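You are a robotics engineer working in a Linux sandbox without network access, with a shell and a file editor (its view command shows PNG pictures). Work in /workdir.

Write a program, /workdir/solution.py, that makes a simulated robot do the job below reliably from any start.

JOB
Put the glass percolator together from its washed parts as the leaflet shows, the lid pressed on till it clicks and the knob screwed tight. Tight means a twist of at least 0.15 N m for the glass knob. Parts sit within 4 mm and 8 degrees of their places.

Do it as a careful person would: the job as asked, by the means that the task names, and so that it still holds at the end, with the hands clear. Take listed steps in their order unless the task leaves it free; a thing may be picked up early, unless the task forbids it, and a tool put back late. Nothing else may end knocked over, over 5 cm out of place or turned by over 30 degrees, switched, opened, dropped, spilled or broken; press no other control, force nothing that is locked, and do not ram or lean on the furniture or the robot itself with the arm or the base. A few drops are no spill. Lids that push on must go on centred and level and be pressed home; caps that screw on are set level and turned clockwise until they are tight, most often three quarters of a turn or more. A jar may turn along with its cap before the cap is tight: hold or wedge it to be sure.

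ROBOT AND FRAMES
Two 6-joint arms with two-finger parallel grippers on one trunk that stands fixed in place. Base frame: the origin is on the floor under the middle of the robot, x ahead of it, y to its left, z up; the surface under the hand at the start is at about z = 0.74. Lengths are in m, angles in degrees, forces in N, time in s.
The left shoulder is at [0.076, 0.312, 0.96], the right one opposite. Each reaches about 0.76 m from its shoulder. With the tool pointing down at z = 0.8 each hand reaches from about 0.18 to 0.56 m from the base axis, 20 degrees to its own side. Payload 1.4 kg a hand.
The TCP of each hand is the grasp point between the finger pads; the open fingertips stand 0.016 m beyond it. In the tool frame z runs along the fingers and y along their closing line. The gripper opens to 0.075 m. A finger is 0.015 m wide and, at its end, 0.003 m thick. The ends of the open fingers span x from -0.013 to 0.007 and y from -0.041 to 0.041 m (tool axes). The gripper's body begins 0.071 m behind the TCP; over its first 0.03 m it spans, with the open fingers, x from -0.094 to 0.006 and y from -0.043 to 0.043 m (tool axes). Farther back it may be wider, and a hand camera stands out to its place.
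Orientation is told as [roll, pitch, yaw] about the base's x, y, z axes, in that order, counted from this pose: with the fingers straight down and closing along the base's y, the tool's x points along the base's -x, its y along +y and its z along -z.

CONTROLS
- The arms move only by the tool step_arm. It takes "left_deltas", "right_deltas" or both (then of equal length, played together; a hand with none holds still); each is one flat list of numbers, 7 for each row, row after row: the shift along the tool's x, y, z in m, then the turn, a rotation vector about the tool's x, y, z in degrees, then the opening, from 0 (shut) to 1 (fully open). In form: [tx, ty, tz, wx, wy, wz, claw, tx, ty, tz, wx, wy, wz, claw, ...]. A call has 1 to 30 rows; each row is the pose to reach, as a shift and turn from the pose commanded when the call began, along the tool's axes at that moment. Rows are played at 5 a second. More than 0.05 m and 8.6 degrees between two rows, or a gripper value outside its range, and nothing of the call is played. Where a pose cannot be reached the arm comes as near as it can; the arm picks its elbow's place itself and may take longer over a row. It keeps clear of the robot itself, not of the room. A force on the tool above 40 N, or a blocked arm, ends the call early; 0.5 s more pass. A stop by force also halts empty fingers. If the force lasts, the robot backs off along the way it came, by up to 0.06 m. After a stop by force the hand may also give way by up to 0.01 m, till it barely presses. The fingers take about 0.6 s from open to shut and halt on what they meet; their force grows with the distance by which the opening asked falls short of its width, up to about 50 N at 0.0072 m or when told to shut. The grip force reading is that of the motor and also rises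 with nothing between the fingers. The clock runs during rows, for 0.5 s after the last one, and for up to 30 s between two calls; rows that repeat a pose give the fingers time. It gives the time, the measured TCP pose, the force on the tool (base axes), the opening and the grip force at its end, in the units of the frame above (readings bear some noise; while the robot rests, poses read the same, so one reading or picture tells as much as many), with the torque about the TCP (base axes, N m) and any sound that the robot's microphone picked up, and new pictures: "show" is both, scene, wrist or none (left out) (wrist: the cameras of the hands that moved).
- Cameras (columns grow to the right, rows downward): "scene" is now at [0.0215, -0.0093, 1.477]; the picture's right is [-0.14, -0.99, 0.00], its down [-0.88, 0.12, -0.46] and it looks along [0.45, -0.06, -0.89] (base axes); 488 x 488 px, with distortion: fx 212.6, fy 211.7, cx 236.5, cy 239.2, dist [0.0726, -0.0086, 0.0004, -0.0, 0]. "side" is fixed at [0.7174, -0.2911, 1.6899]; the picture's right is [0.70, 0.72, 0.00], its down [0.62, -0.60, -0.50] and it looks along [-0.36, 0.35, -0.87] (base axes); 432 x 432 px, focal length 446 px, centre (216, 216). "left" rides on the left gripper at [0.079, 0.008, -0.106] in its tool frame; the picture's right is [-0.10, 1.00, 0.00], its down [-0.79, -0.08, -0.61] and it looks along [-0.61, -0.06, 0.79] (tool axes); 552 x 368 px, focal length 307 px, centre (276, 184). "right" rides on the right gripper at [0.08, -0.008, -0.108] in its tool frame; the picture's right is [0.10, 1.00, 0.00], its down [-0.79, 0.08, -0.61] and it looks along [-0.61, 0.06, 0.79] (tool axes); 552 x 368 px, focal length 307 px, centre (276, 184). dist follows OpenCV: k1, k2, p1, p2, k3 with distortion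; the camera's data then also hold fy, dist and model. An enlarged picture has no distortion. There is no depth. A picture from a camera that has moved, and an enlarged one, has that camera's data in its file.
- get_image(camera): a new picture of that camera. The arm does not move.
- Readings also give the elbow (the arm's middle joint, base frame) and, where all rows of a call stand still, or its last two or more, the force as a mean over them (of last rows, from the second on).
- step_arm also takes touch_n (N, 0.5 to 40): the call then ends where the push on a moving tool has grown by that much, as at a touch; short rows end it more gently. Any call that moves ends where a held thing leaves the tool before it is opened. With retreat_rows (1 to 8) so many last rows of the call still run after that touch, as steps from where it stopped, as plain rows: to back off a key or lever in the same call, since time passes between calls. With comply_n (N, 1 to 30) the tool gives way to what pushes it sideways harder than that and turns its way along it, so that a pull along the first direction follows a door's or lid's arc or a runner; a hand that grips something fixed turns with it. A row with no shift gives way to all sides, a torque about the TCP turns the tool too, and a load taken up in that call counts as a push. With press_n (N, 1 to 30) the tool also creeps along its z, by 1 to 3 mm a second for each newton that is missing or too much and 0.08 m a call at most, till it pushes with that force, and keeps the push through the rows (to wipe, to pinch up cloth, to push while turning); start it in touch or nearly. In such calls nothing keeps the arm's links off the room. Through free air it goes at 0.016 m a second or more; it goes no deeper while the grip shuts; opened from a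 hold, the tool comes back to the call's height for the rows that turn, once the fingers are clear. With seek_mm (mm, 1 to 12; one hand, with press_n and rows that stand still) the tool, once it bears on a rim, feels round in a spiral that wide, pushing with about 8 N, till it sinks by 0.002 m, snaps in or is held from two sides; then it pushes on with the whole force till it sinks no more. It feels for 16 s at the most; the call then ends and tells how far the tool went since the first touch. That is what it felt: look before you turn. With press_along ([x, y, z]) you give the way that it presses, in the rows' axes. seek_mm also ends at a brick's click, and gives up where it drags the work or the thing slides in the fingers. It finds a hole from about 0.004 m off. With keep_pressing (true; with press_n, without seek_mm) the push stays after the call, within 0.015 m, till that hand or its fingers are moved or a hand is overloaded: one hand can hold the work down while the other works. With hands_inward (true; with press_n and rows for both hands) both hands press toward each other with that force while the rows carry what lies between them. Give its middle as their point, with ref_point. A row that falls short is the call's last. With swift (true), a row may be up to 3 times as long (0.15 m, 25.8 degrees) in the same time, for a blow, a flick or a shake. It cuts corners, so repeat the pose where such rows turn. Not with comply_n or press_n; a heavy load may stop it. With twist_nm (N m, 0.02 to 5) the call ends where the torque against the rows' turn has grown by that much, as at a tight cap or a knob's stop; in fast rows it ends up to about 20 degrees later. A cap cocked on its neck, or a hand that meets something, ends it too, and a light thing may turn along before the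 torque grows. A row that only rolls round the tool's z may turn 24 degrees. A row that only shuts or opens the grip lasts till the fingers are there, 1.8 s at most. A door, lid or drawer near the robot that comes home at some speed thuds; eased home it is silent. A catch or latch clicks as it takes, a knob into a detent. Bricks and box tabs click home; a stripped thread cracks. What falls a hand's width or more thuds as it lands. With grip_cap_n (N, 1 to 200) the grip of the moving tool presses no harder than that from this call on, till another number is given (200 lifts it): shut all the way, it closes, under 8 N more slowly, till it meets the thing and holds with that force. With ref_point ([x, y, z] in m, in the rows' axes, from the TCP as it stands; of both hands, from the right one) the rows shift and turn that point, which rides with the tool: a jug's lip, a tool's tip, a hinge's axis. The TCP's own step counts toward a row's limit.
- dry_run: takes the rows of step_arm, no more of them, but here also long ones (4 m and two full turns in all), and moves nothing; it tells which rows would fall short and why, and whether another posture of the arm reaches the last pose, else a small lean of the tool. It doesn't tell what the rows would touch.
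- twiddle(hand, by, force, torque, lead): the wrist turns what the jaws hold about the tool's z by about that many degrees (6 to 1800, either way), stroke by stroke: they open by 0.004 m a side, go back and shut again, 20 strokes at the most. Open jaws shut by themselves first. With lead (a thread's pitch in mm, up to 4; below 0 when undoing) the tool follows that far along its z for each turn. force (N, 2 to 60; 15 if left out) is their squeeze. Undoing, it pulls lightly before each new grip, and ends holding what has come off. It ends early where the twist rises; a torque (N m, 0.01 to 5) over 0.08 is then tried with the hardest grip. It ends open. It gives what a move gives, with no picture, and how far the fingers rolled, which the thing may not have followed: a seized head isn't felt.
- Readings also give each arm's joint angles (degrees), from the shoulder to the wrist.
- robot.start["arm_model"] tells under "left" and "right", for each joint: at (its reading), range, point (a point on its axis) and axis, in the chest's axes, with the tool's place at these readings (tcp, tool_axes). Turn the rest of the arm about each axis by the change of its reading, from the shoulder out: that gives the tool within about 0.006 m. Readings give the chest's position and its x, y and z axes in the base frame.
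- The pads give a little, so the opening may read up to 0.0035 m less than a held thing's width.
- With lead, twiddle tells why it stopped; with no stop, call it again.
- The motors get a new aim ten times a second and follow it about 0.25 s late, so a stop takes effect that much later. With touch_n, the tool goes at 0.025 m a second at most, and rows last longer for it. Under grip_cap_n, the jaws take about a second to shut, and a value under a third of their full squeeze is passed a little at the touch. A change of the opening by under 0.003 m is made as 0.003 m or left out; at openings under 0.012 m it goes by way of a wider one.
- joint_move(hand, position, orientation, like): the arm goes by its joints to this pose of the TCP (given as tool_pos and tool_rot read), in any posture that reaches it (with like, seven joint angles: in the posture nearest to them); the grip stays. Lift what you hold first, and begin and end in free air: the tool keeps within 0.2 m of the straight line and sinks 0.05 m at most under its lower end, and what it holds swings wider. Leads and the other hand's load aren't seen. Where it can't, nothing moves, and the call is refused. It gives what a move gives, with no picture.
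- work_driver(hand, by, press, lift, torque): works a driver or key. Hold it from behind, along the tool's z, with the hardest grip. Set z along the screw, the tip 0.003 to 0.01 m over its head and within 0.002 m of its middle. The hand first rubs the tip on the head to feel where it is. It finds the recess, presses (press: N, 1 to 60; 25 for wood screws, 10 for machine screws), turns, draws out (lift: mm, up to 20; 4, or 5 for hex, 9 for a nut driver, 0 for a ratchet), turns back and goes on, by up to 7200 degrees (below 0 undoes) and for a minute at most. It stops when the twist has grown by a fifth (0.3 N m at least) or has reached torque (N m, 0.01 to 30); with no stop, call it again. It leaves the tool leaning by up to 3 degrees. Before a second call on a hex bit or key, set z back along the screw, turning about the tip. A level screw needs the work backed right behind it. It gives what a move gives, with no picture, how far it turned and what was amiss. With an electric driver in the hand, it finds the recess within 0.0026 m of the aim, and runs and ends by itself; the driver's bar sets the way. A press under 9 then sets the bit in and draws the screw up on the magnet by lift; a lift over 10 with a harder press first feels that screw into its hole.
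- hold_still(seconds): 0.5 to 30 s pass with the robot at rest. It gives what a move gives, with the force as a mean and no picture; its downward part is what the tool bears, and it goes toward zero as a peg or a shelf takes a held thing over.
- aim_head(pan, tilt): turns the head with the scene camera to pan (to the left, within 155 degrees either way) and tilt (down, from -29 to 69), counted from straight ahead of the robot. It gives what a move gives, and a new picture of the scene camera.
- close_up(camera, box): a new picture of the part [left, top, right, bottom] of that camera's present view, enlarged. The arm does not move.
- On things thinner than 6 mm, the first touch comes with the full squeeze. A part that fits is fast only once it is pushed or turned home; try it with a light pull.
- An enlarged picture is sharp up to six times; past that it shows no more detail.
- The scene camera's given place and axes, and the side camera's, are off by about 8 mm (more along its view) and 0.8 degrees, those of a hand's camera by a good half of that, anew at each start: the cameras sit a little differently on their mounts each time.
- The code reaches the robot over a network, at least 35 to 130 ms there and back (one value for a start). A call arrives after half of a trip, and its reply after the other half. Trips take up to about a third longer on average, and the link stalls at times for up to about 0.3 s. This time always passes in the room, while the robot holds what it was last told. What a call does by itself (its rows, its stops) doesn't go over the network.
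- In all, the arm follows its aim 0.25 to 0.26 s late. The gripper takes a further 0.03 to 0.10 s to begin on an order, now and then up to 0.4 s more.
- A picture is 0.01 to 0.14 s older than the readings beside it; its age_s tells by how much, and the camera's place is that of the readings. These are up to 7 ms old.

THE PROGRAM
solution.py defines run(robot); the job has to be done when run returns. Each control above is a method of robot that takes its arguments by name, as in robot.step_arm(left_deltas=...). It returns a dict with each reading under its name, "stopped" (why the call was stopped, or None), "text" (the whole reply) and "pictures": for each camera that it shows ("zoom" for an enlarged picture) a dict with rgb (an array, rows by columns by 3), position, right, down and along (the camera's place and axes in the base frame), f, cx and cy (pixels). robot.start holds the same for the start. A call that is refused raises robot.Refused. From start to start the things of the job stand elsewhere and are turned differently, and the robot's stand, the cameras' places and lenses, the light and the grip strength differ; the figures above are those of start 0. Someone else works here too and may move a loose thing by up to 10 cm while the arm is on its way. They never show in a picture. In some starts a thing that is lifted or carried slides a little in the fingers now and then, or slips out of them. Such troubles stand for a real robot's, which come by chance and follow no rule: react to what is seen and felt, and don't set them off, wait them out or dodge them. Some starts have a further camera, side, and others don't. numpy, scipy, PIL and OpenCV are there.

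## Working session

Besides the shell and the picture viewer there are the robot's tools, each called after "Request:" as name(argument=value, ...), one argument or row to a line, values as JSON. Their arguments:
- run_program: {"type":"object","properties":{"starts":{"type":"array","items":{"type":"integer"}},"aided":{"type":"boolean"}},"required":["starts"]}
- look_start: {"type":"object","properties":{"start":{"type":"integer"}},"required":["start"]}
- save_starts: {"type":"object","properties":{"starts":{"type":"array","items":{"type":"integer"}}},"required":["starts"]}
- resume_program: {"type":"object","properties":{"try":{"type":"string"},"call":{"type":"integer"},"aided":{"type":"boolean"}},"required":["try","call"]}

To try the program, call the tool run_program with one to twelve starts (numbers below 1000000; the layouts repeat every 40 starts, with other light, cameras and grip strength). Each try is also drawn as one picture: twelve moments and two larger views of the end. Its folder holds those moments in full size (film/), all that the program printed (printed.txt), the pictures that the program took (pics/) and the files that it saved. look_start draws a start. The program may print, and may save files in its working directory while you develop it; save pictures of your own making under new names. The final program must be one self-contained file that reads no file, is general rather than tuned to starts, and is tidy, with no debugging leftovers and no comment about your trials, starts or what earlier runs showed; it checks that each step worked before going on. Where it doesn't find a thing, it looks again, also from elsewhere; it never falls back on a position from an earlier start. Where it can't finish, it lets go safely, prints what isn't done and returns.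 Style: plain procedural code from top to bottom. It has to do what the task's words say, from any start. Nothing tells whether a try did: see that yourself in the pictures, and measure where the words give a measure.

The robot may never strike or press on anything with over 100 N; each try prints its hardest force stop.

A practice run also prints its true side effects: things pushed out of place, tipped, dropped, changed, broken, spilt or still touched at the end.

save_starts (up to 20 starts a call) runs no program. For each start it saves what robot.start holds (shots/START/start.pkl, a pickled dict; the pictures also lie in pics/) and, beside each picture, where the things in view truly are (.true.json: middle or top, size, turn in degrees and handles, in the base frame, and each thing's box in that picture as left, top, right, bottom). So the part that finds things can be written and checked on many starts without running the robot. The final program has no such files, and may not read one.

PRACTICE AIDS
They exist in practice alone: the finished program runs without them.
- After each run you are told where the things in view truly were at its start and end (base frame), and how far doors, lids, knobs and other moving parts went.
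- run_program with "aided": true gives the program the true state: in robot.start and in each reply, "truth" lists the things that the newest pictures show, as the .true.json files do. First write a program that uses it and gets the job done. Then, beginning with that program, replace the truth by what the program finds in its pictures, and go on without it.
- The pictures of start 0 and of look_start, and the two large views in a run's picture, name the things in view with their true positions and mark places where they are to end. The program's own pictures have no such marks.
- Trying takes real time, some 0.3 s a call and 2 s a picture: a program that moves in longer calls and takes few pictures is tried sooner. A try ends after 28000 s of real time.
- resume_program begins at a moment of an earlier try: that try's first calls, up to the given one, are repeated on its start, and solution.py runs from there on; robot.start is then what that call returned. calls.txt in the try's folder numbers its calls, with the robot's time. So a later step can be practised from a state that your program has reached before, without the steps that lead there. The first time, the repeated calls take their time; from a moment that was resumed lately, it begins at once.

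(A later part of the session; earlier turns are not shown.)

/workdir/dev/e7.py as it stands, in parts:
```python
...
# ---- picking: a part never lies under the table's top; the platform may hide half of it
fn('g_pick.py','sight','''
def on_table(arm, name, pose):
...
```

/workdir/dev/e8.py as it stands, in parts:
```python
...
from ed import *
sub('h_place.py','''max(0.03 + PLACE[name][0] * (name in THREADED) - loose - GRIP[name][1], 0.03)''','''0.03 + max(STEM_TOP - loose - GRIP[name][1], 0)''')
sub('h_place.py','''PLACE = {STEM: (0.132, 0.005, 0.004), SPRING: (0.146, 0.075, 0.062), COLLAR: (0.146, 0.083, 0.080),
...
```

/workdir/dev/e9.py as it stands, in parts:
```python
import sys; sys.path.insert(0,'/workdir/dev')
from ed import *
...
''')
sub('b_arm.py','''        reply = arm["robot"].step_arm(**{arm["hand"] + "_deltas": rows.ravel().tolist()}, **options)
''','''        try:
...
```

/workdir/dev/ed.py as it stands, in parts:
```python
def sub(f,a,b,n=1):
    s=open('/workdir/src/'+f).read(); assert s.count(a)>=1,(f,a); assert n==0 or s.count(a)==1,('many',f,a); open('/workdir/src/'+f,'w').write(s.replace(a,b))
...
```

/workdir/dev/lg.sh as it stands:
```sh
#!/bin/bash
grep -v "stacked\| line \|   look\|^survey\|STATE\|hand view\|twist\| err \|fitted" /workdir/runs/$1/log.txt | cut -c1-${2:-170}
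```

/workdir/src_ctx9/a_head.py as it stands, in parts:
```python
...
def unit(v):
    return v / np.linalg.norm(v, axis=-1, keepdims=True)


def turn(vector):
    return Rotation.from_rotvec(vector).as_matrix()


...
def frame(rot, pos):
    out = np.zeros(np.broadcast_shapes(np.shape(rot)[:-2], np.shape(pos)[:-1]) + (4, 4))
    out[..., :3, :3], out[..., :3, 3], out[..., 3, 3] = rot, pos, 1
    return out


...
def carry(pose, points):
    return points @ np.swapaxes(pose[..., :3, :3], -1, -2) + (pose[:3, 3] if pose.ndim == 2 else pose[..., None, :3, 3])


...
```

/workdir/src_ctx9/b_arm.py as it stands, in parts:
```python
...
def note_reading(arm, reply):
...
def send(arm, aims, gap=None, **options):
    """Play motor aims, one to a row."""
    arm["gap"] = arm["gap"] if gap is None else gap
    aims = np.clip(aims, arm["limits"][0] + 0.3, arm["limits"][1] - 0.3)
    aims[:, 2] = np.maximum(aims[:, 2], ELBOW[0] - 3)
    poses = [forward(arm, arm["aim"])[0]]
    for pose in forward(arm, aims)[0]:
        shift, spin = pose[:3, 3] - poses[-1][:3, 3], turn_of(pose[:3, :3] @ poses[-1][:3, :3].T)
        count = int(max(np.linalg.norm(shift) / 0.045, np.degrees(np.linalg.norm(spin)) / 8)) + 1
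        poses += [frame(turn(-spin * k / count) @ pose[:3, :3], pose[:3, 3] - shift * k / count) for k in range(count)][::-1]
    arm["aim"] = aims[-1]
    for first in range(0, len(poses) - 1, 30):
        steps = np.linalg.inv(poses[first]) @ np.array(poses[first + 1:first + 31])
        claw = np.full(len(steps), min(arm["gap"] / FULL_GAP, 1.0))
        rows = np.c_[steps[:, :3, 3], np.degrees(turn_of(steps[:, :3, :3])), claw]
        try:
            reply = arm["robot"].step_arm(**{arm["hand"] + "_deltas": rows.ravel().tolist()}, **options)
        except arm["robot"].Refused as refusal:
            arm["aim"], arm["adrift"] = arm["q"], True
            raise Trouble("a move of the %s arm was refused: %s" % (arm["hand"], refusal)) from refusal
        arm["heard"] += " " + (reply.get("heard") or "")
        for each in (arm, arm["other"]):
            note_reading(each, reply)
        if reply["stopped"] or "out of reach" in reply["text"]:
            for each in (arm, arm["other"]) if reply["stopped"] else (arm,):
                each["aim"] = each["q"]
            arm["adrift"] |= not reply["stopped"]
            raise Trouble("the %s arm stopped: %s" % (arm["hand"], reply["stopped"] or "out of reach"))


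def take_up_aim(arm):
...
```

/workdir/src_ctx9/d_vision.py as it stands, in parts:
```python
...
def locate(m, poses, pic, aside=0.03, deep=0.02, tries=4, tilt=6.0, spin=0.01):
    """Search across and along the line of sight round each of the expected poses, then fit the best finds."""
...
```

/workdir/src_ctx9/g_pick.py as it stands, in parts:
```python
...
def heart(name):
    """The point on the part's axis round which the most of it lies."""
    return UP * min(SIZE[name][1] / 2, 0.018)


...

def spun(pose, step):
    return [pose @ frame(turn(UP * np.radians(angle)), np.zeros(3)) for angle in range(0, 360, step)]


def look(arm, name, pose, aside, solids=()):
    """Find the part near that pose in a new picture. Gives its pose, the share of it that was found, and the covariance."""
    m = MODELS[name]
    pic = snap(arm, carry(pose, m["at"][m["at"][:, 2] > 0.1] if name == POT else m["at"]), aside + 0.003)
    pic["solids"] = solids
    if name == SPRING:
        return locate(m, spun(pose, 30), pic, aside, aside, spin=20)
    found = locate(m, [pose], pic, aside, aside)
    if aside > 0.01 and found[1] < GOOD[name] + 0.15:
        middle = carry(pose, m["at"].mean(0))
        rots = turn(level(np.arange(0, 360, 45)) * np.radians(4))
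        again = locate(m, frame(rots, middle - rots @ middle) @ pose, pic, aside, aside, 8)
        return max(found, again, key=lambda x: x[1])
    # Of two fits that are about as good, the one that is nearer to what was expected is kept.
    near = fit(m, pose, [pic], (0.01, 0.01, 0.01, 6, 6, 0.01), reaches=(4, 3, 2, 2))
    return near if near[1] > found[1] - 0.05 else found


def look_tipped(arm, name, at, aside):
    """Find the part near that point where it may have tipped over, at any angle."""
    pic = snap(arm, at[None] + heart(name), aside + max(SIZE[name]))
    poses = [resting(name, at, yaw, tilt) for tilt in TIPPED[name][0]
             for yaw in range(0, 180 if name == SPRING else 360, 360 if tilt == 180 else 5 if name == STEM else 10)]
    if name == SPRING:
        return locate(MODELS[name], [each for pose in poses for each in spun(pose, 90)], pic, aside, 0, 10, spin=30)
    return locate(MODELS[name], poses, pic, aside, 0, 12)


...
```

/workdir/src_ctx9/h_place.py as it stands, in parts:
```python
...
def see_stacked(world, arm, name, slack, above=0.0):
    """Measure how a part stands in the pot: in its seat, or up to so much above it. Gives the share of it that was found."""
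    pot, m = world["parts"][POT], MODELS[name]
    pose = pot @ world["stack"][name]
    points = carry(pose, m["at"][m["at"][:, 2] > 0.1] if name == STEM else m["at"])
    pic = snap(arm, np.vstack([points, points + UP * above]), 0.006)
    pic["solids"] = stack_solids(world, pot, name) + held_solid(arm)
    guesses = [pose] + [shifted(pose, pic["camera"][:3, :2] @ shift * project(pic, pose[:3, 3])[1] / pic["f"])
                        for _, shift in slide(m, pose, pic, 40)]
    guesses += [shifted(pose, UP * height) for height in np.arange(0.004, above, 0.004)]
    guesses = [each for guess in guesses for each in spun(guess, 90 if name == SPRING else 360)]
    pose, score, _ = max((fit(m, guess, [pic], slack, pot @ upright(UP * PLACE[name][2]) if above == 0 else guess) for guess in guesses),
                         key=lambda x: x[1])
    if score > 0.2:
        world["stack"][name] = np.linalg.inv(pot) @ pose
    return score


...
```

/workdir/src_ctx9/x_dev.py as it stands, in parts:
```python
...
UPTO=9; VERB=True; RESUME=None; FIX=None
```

```bash
cd /workdir; cat > tmp/e1.py <<'E'
import sys; sys.path.insert(0,'/workdir/dev')
from ed import *
sub('g_pick.py','''def look(arm, name, pose, aside, solids=()):''','''def locate_spring(pose, pic, aside):
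    """The spring's turns are all alike, so it fits nearly as well farther away and tilted: try such poses as well."""
    m = MODELS[SPRING]
    found = locate(m, spun(pose, range(0, 360, 30)), pic, aside, aside, spin=20)
    for _ in range(2):
        middle, axis = carry(found[0], heart(SPRING)), found[0][:3, 2]
        way = unit(middle - pic["camera"][:3, 3])
        deeper = np.linspace(-0.01, 0.01, 5)[:, None]
        rots = turn(11 * deeper * np.sign(way @ axis) * unit(np.cross(way, axis)))
        guesses = frame(rots, middle + deeper * way - rots @ middle) @ found[0]
        best = locate(m, [each for guess in guesses for each in spun(guess, (-35, 0, 35))], pic, 0.002, 0, 16, spin=20)
        if best[1] < found[1] + 0.01:
            break
        found = best
    return found


def look(arm, name, pose, aside, solids=()):''')
sub('g_pick.py','''        return locate(m, spun(pose, 30), pic, aside, aside, spin=20)''','''        return locate_spring(pose, pic, aside)''')
sub('g_pick.py','''def spun(pose, step):
    return [pose @ frame(turn(UP * np.radians(angle)), np.zeros(3)) for angle in range(0, 360, step)]''','''def spun(pose, angles):
    return [pose @ frame(turn(UP * np.radians(angle)), np.zeros(3)) for angle in angles]''')
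sub('g_pick.py','spun(pose, 90)','spun(pose, (0, 90, 180, 270))')
sub('h_place.py','spun(guess, 90 if name == SPRING else 360)','spun(guess, (0, 90, 180, 270) if name == SPRING else (0,))')
sub('b_arm.py','''            arm["adrift"] |= not reply["stopped"]
''','''            arm["adrift"] |= not reply["stopped"]
            if "left the tool" in (reply["stopped"] or ""):
                arm["held"] = None
''')
E
python3 tmp/e1.py; grep -n "spun(" src/*.py; grep -n "fork\|ring " runs/050_start{27,42,50,60,63,66}/log.txt | grep -v "look\|line\|route\|STATE\|survey\|picked" | cut -c10-190 | head -70
```

```text
src/g_pick.py:116:def spun(pose, angles):
src/g_pick.py:123:    found = locate(m, spun(pose, range(0, 360, 30)), pic, aside, aside, spin=20)
src/g_pick.py:130:        best = locate(m, [each for guess in guesses for each in spun(guess, (-35, 0, 35))], pic, 0.002, 0, 16, spin=20)
src/g_pick.py:161:        return locate(MODELS[name], [each for pose in poses for each in spun(pose, (0, 90, 180, 270))], pic, aside, 0, 10, spin=30)
src/h_place.py:90:    guesses = [each for guess in guesses for each in spun(guess, (0, 90, 180, 270) if name == SPRING else (0,))]
start27/log.txt:50:  133 entered spring ok=1.0 true-pot [-1.16 -2.84] z 141 tilt 2 | bel [ -0.97  -0.62 141.09] F [-2. -0.  0.]
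start27/log.txt:51:  135 lowered spring  true-pot [-1.16 -2.84] z 79 tilt 1 | bel [-0.49  0.18 79.21] F [0. 0. 0.]
start27/log.txt:52:  138 released spring  true-pot [-1.16 -1.84] z 62 tilt 0 F [2. 1. 1.]
start27/log.txt:55:   stacked basket spring s0.35 top [-0.93 -0.36 80.4 ] z 62.4 tilt [-1.2   0.66]
start27/log.txt:254:  537 entered ring ok=1.0 true-pot [ 0.84 -0.84] z 160 tilt 4 | bel [  0.69  -0.06 161.61] F [-3.  4. -2.]
start27/log.txt:255:  538 lowered ring  true-pot [ 0.84 -0.84] z 160 tilt 4 | bel [  0.69  -0.06 161.61] F [-3.  4. -2.]
start27/log.txt:256:  541 released ring  true-pot [0.84 0.16] z 141 tilt 28 F [-4.  5. -2.]
start27/log.txt:259:  546 ring ring flat=0.12 caught=0.86 at=[  0.34   1.15 152.47] tilt_=[14.79 22.54] true-pot [0.84 0.16] z 141 tilt 28 F [ 1. -1.  0.]
start27/log.txt:262:  553 fork ring off=[  0.04  -0.31 159.96] askew=10.52 true-pot [-0.16 -0.84] z 143 tilt 18 F [ 3. -2.  2.]
start27/log.txt:263:  555 forked ring off=[  0.03  -1.14 147.89] true-pot [-0.16 -1.84] z 143 tilt 0 F [-1.  1. -1.]
start27/log.txt:265:  560 ring ring flat=0.59 caught=0.41 at=[  1.91  -3.62 142.72] tilt_=[-8.82 14.75] true-pot [-0.16 -1.84] z 143 tilt 0 F [-2.  2. -1.]
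start42/log.txt:40:  95 entered spring ok=1.0 true-pot [-0.78  1.38] z 141 tilt 1 | bel [ -1.4    1.24 140.68] F [-1. -0. -0.]
start42/log.txt:41:  97 lowered spring  true-pot [ 1.22 -0.62] z 82 tilt 1 | bel [ 1.26 -1.57 82.19] F [-0. -1. -1.]
start42/log.txt:42:  100 released spring  true-pot [ 1.22 -0.62] z 62 tilt 0 F [ 1. -1.  0.]
start42/log.txt:45:   stacked basket spring s0.32 top [ 0.85 -0.87 81.45] z 63.5 tilt [-1.53  0.83]
start42/log.txt:204:  421 entered ring ok=1.0 true-pot [1.22 0.38] z 157 tilt 4 | bel [ -0.38   0.15 159.67] F [-2.  1.  0.]
start42/log.txt:205:  422 lowered ring  true-pot [1.22 0.38] z 157 tilt 4 | bel [ -0.38   0.15 159.67] F [-2.  1.  0.]
start42/log.txt:206:  425 released ring  true-pot [1.22 0.38] z 145 tilt 14 F [ 0. -1. -0.]
start42/log.txt:209:  430 ring ring flat=0.15 caught=0.79 at=[ -0.06   0.45 150.22] tilt_=[-12.84  -5.72] true-pot [1.22 0.38] z 145 tilt 14 F [ 1. -1.  0.]
start42/log.txt:212:  449 fork ring off=[ -0.24  -0.29 161.91] askew=4.07 true-pot [1.22 0.38] z 145 tilt 14 F [ 2. -1.  1.]
start42/log.txt:213:  451 forked ring off=[  0.1   -0.17 147.61] true-pot [1.22 0.38] z 143 tilt 0 F [-0.  1. -0.]
start42/log.txt:215:  456 ring ring flat=0.79 caught=0.41 at=[ -0.42   0.73 145.13] tilt_=[-7.2  15.85] true-pot [1.22 0.38] z 143 tilt 0 F [ 1.  0. -1.]
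start50/log.txt:51:  161 entered spring ok=1.0 true-pot [ 0.39 -1.14] z 139 tilt 2 | bel [ -0.51   0.59 138.42] F [-2.  2. -1.]
start50/log.txt:52:  163 lowered spring  true-pot [ 1.39 -2.14] z 82 tilt 0 | bel [ 0.79 -0.12 81.79] F [-1.  0. -0.]
start50/log.txt:53:  166 released spring  true-pot [ 0.39 -1.14] z 62 tilt 0 F [-1.  1. -1.]
start50/log.txt:56:   stacked basket spring s0.47 top [ 0.06 -0.6  79.72] z 61.7 tilt [-0.68  0.37]
start50/log.txt:200:PRINT 449 sealing ring: the sealing ring is not in the fingers
start50/log.txt:201:  450 trouble ring  true-pot [-238.61  423.86] z 11 tilt 24 | bel [-198.48  430.58   71.6 ] F [0. 1. 0.]
start50/log.txt:205:  tipped sealing ring s0.89 at [218.25 409.35 760.42] axis [ 0.34 -0.22  0.91]
start50/log.txt:210:  490 down ring  true-pot [-87.61 377.86] z 0 tilt 19 | bel [-85.47 385.56   6.56] F [-1. -0.  2.]
start50/log.txt:237:  564 entered ring ok=1.0 true-pot [0.39 0.86] z 156 tilt 1 | bel [ -1.27   1.26 155.36] F [-2.  1. -0.]
start50/log.txt:238:  565 lowered ring  true-pot [0.39 0.86] z 156 tilt 1 | bel [ -1.27   1.26 155.36] F [-2.  1. -0.]
start50/log.txt:239:  568 released ring  true-pot [ 0.39 -0.14] z 141 tilt 22 F [-3.  1. -2.]
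start50/log.txt:242:  573 ring ring flat=0.14 caught=0.72 at=[ -0.21   0.44 151.55] tilt_=[-10.15  19.42] true-pot [ 0.39 -0.14] z 141 tilt 22 F [ 0. -0.  0.]
start50/log.txt:245:  589 fork ring off=[ -0.13  -0.14 155.55] askew=6.78 true-pot [ 1.39 -1.14] z 143 tilt 0 F [ 1. -3.  1.]
start50/log.txt:246:  591 forked ring off=[ -1.79   0.27 146.14] true-pot [ 1.39 -1.14] z 143 tilt 0 F [-1. -0.  1.]
start50/log.txt:248:  596 ring ring flat=0.71 caught=0.42 at=[ -2.78   2.99 154.89] tilt_=[-14.07  14.58] true-pot [ 1.39 -1.14] z 143 tilt 0 F [ 3. -2.  1.]
start60/log.txt:27:  tipped basket spring s0.30 at [619.99 176.32 745.81] axis [-0.97  0.23  0.03]
start60/log.txt:47:  118 entered spring ok=1.0 true-pot [-1.22 -1.6 ] z 141 tilt 1 | bel [ -1.28  -1.02 140.99] F [-1.  2. -1.]
start60/log.txt:48:  120 lowered spring  true-pot [-1.22 -1.6 ] z 80 tilt 1 | bel [-0.62 -3.08 80.51] F [ 0. -0.  0.]
start60/log.txt:49:  123 released spring  true-pot [-1.22 -0.6 ] z 62 tilt 0 F [ 0.  0. -1.]
start60/log.txt:52:   stacked basket spring s0.26 top [-0.56 -1.45 81.24] z 63.2 tilt [-1.01 -0.23]
start60/log.txt:228:  504 entered ring ok=1.0 true-pot [-1.1   0.57] z 161 tilt 4 | bel [ -0.57  -1.01 162.38] F [-1. -0.  0.]
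start60/log.txt:229:  505 lowered ring  true-pot [-1.1   0.57] z 161 tilt 4 | bel [ -0.57  -1.01 162.38] F [-1. -0.  0.]
start60/log.txt:230:  508 released ring  true-pot [-0.1   0.57] z 143 tilt 19 F [-1. -0. -0.]
start60/log.txt:233:  513 ring ring flat=0.14 caught=0.81 at=[ -0.4   -0.22 150.91] tilt_=[ 11.98 -14.49] true-pot [-0.1   0.57] z 143 tilt 19 F [-1. -1. -1.]
start60/log.txt:236:  527 fork ring off=[  0.27   0.47 160.37] askew=1.92 true-pot [-0.1   0.57] z 144 tilt 16 F [-1.  0. -0.]
start60/log.txt:237:  529 forked ring off=[ -1.32  -0.05 146.93] true-pot [-1.1   0.57] z 143 tilt 0 F [-1.  0.  0.]
start60/log.txt:239:  534 ring ring flat=0.65 caught=0.52 at=[ -1.47  -0.28 145.28] tilt_=[-0.7  -4.83] true-pot [-1.1   0.57] z 143 tilt 0 F [2. 0. 0.]
start63/log.txt:31:  82 down spring  true-pot [-212.78  335.38] z 0 tilt 0 | bel [-214.23  333.77    2.  ] F [-4.  0. 10.]
start63/log.txt:47:  120 entered spring ok=1.0 true-pot [-0.78 -1.62] z 137 tilt 1 | bel [ -1.99  -2.1  137.33] F [-1. -0.  1.]
start63/log.txt:48:  122 lowered spring  true-pot [ 0.22 -0.62] z 79 tilt 1 | bel [-0.93 -0.42 79.24] F [ 1.  1. -0.]
start63/log.txt:49:  125 released spring  true-pot [ 1.22 -0.62] z 62 tilt 0 F [0. 0. 0.]
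start63/log.txt:52:   stacked basket spring s0.32 top [-0.45 -0.   80.21] z 62.2 tilt [0.96 0.23]
start63/log.txt:209:  439 down ring  true-pot [-91.78 213.38] z 4 tilt 1 | bel [-87.28 214.4   12.17] F [-2.  2.  9.]
start63/log.txt:224:  480 entered ring ok=1.0 true-pot [ 1.22 -0.62] z 154 tilt 6 | bel [ -0.5   -0.86 157.51] F [-2. -0. -1.]
start63/log.txt:225:  481 lowered ring  true-pot [ 1.22 -0.62] z 154 tilt 6 | bel [ -0.5   -0.86 157.51] F [-2. -0. -1.]
start63/log.txt:226:  484 released ring  true-pot [1.22 0.38] z 143 tilt 0 F [-2. -2. -1.]
start63/log.txt:229:  489 ring ring flat=0.76 caught=0.48 at=[ -2.17  -0.03 148.09] tilt_=[-7.51 -1.54] true-pot [1.22 0.38] z 143 tilt 0 F [-1. -0. -0.]
start66/log.txt:27:  tipped basket spring s0.36 at [497.4  231.21 744.41] axis [-0.68  0.73 -0.01]
start66/log.txt:34:  79 touch spring  true-pot [ 53.6  494.95] z -2 tilt 90 F [ 0. -0.  4.]
start66/log.txt:35:  81 dragged spring  true-pot [ 31.6  499.95] z 0 tilt 90 F [ 4. -0. -1.]
start66/log.txt:38:  tipped basket spring s0.16 at [453.31 222.52 774.29] axis [-0.8   0.6   0.02]
start66/log.txt:39:PRINT 86 basket spring: the basket spring is not where it was
start66/log.txt:40:  87 trouble spring  true-pot [ 31.6  499.95] z 0 tilt 90 F [-0.  0. -1.]
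start66/log.txt:44:  tipped basket spring s0.44 at [470.52 237.1  746.52] axis [-0.31  0.95  0.  ]
start66/log.txt:51:  153 down spring  true-pot [ 33.6  346.95] z 0 tilt 2 | bel [ 40.25 348.66   3.19] F [-2.  0.  2.]
start66/log.txt:67:  185 entered spring ok=1.0 true-pot [ 0.6  -0.05] z 142 tilt 3 | bel [ -0.28   0.23 142.27] F [-0.  0. -0.]
start66/log.txt:68:  187 lowered spring  true-pot [ 1.6  -0.05] z 79 tilt 1 | bel [ 0.89 -0.12 79.11] F [-2.  0. -0.]
start66/log.txt:69:  190 released spring  true-pot [ 0.6  -0.05] z 62 tilt 0 F [-1.  0. -0.]
```

```bash
cd /workdir; cat > src/y_t.py <<'E'

RESUME=('050_start25',155); UPTO=4
def FIX(w,robot):
    for a in w['arms'].values():
        note_reading(a,robot.start); a['aim']=a['q']; a['adrift']=True; a['gap']=a['opening']
    w['stale']=True
E
dev/b.sh x_dev.py y_t.py; sed -n 298,301p runs/050_start25/calls.txt
```

```text
298 420.8 s get_image
299 422.0 s step_arm
300 424.1 s step_arm
301 428.8 s step_arm
```

Request:
resume_program(
  try="050_start25",
  call=300,
  aided=true,
)

```text
start 25: the program ran to its end; ended at 598 s after 108 calls; force stops 0; side effects: none; picture: runs/053_start25/film.png
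truly, at the start (base frame, m): percolator pot middle [0.525, 0.32, 0.806], turned -82.0 degrees; pump stem middle [0.536, 0.026, 0.811], turned 134.0 degrees; basket spring middle [0.486, 0.102, 0.749], turned 128.0 degrees; brass collar middle [0.29, 0.347, 0.744], turned -174.0 degrees; coffee basket middle [0.279, -0.124, 0.758], turned 98.0 degrees; mesh filter middle [0.577, -0.271, 0.75], turned -163.0 degrees; spreader plate middle [0.294, 0.247, 0.748], turned -85.0 degrees; sealing ring middle [0.376, 0.245, 0.762], turned -91.0 degrees; pot lid middle [0.335, 0.024, 0.756], turned -99.0 degrees; glass knob middle [0.435, -0.28, 0.754], turned -68.0 degrees; draining board middle [0.376, 0.295, 0.75], turned -91.0 degrees; coffee bag middle [0.813, -0.451, 0.847], turned -104.0 degrees
truly, at the end (base frame, m): percolator pot middle [0.525, 0.32, 0.806], turned -82.0 degrees; pump stem middle [0.521, 0.333, 0.815], turned 168.0 degrees; basket spring middle [0.521, 0.333, 0.811], turned 154.0 degrees; brass collar middle [0.522, 0.333, 0.824], turned 150.0 degrees; coffee basket middle [0.521, 0.333, 0.847], turned -100.0 degrees; mesh filter middle [0.577, -0.271, 0.75], turned -163.0 degrees; spreader plate middle [0.294, 0.247, 0.748], turned -85.0 degrees; sealing ring middle [0.376, 0.245, 0.762], turned -91.0 degrees; pot lid middle [0.335, 0.024, 0.756], turned -99.0 degrees; glass knob middle [0.435, -0.28, 0.754], turned -68.0 degrees; draining board middle [0.376, 0.295, 0.75], turned -91.0 degrees
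coffee basket: the coffee basket is not where it was
giving up: upto
not done: mesh filter, spreader plate, pot lid, sealing ring, glass knob
END 370s [('stem', 4, 0), ('spring', 62, 0), ('collar', 80, 0), ('basket', 89, 0), ('filter', 0, 0), ('plate', 0, 0), ('lid', 0, 0), ('ring', 20, 0), ('knob', 0, 0)]
```

```bash
cd /workdir; dev/lg.sh 053_start25 200; cat > src/y_t.py <<'E'

RESUME=('050_start46',69); UPTO=2
E
dev/b.sh x_dev.py y_t.py
```

```text
  156 trouble basket  true-pot [ -68.36 -757.69] z -12 tilt 90 F [1. 0. 0.]
  170 route basket cost=1.5 left=0.0 yaw=-19.06 pitch=-22.0 goal=[  0.37  -0.15   0.74  25.79 -22.  ]
  tipped coffee basket s0.77 at [ 438.46 -416.71  763.86] axis [ 0.96 -0.28 -0.06]
  173 route basket cost=10.13 left=0.0 yaw=-16.24 pitch=-22.0 goal=[  0.31  -0.24   0.74  43.76 -22.  ]
  187 picked basket grasp=[16.25  0.1   4.6 ] open=57.8 pitch=-115.01 roll=-0.36 true-pot [ -69.36 -757.69] z 30 tilt 91 | bel [ -95.92 -758.29   67.76] F [ 1. -0. -1.]
  190 down basket  true-pot [-217.36 -571.69] z -10 tilt 91 | bel [-241.79 -593.74   25.91] F [ 0.  0. -2.]
  192 route basket cost=1.55 left=0.0 yaw=43.01 pitch=36.0 goal=[  0.4   -0.12   0.74  27.87 -46.  ]
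  tipped coffee basket s0.45 at [ 329.92 -188.68  773.03] axis [ 0.33 -0.94 -0.07]
  195 route basket cost=3.82 left=0.0 yaw=109.04 pitch=-40.0 goal=[ 0.28 -0.18  0.74 28.57 36.  ]
  tipped coffee basket s0.43 at [ 360.54 -203.9   804.91] axis [0.01 1.   0.01]
PRINT 199 coffee basket: the coffee basket is not where it was
  200 trouble basket  true-pot [-252.36 -612.69] z 0 tilt 0 F [-2. -0. -0.]
  213 route basket cost=2.05 left=1.0 yaw=-69.51 pitch=-40.0 goal=0.0
  227 picked basket grasp=[19.07 -0.06 36.2 ] open=11.8 pitch=-39.82 roll=0.09 true-pot [-252.36 -612.69] z 42 tilt 0 | bel [-256.23 -618.16   43.79] F [ 0. -1. -1.]
  253 entered basket ok=1.0 true-pot [-3.36  0.31] z 135 tilt 2 | bel [ -2.83  -0.93 136.39] F [-1. -0. -0.]
  255 lowered basket  true-pot [-2.36  1.31] z 89 tilt 0 | bel [-1.11  0.4  89.09] F [-0.  0. -0.]
  258 released basket  true-pot [-2.36  1.31] z 89 tilt 0 F [ 1.  1. -0.]
PRINT 261 giving up: upto
PRINT 262 not done: mesh filter, spreader plate, pot lid, sealing ring, glass knob
PRINT 263 END 370s [('stem', 4, 0), ('spring', 62, 0), ('collar', 80, 0), ('basket', 89, 0), ('filter', 0, 0), ('plate', 0, 0), ('lid', 0, 0), ('ring', 20, 0), ('knob', 0, 0)]
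peak MB 390
```

Request:
resume_program(
  try="050_start46",
  call=69,
  aided=true,
)

```text
start 46: the program ran to its end; ended at 191 s after 50 calls; force stops 0; side effects: none; picture: runs/054_start46/film.png
truly, at the start (base frame, m): percolator pot middle [0.453, -0.078, 0.806], turned -92.0 degrees; pump stem middle [0.518, 0.212, 0.811], turned 28.0 degrees; basket spring middle [0.415, 0.059, 0.749], turned 65.0 degrees; brass collar middle [0.338, 0.013, 0.744], turned 108.0 degrees; coffee basket middle [0.526, -0.306, 0.758], turned 104.0 degrees; mesh filter middle [0.346, -0.068, 0.75], turned 76.0 degrees; spreader plate middle [0.617, 0.183, 0.748], turned -94.0 degrees; sealing ring middle [0.319, 0.24, 0.762], turned -106.0 degrees; pot lid middle [0.384, -0.275, 0.756], turned -2.0 degrees; glass knob middle [0.547, -0.087, 0.754], turned 44.0 degrees; draining board middle [0.333, 0.288, 0.75], turned -106.0 degrees
truly, at the end (base frame, m): percolator pot middle [0.453, -0.078, 0.806], turned -92.0 degrees; pump stem middle [0.453, -0.066, 0.815], turned 10.0 degrees; basket spring middle [0.453, -0.065, 0.811], turned 21.0 degrees; brass collar middle [0.338, 0.013, 0.744], turned 108.0 degrees; coffee basket middle [0.526, -0.306, 0.758], turned 104.0 degrees; mesh filter middle [0.346, -0.068, 0.75], turned 76.0 degrees; spreader plate middle [0.617, 0.183, 0.748], turned -94.0 degrees; sealing ring middle [0.319, 0.24, 0.762], turned -106.0 degrees; pot lid middle [0.384, -0.275, 0.756], turned -2.0 degrees; glass knob middle [0.547, -0.087, 0.754], turned 44.0 degrees; draining board middle [0.333, 0.288, 0.75], turned -106.0 degrees
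giving up: upto
not done: brass collar, coffee basket, mesh filter, spreader plate, pot lid, sealing ring, glass knob
END 132s [('stem', 4, 0), ('spring', 62, 0), ('collar', 0, 0), ('basket', 0, 0), ('filter', 0, 0), ('plate', 0, 0), ('lid', 0, 0), ('ring', 20, 0), ('knob', 0, 0)]
```

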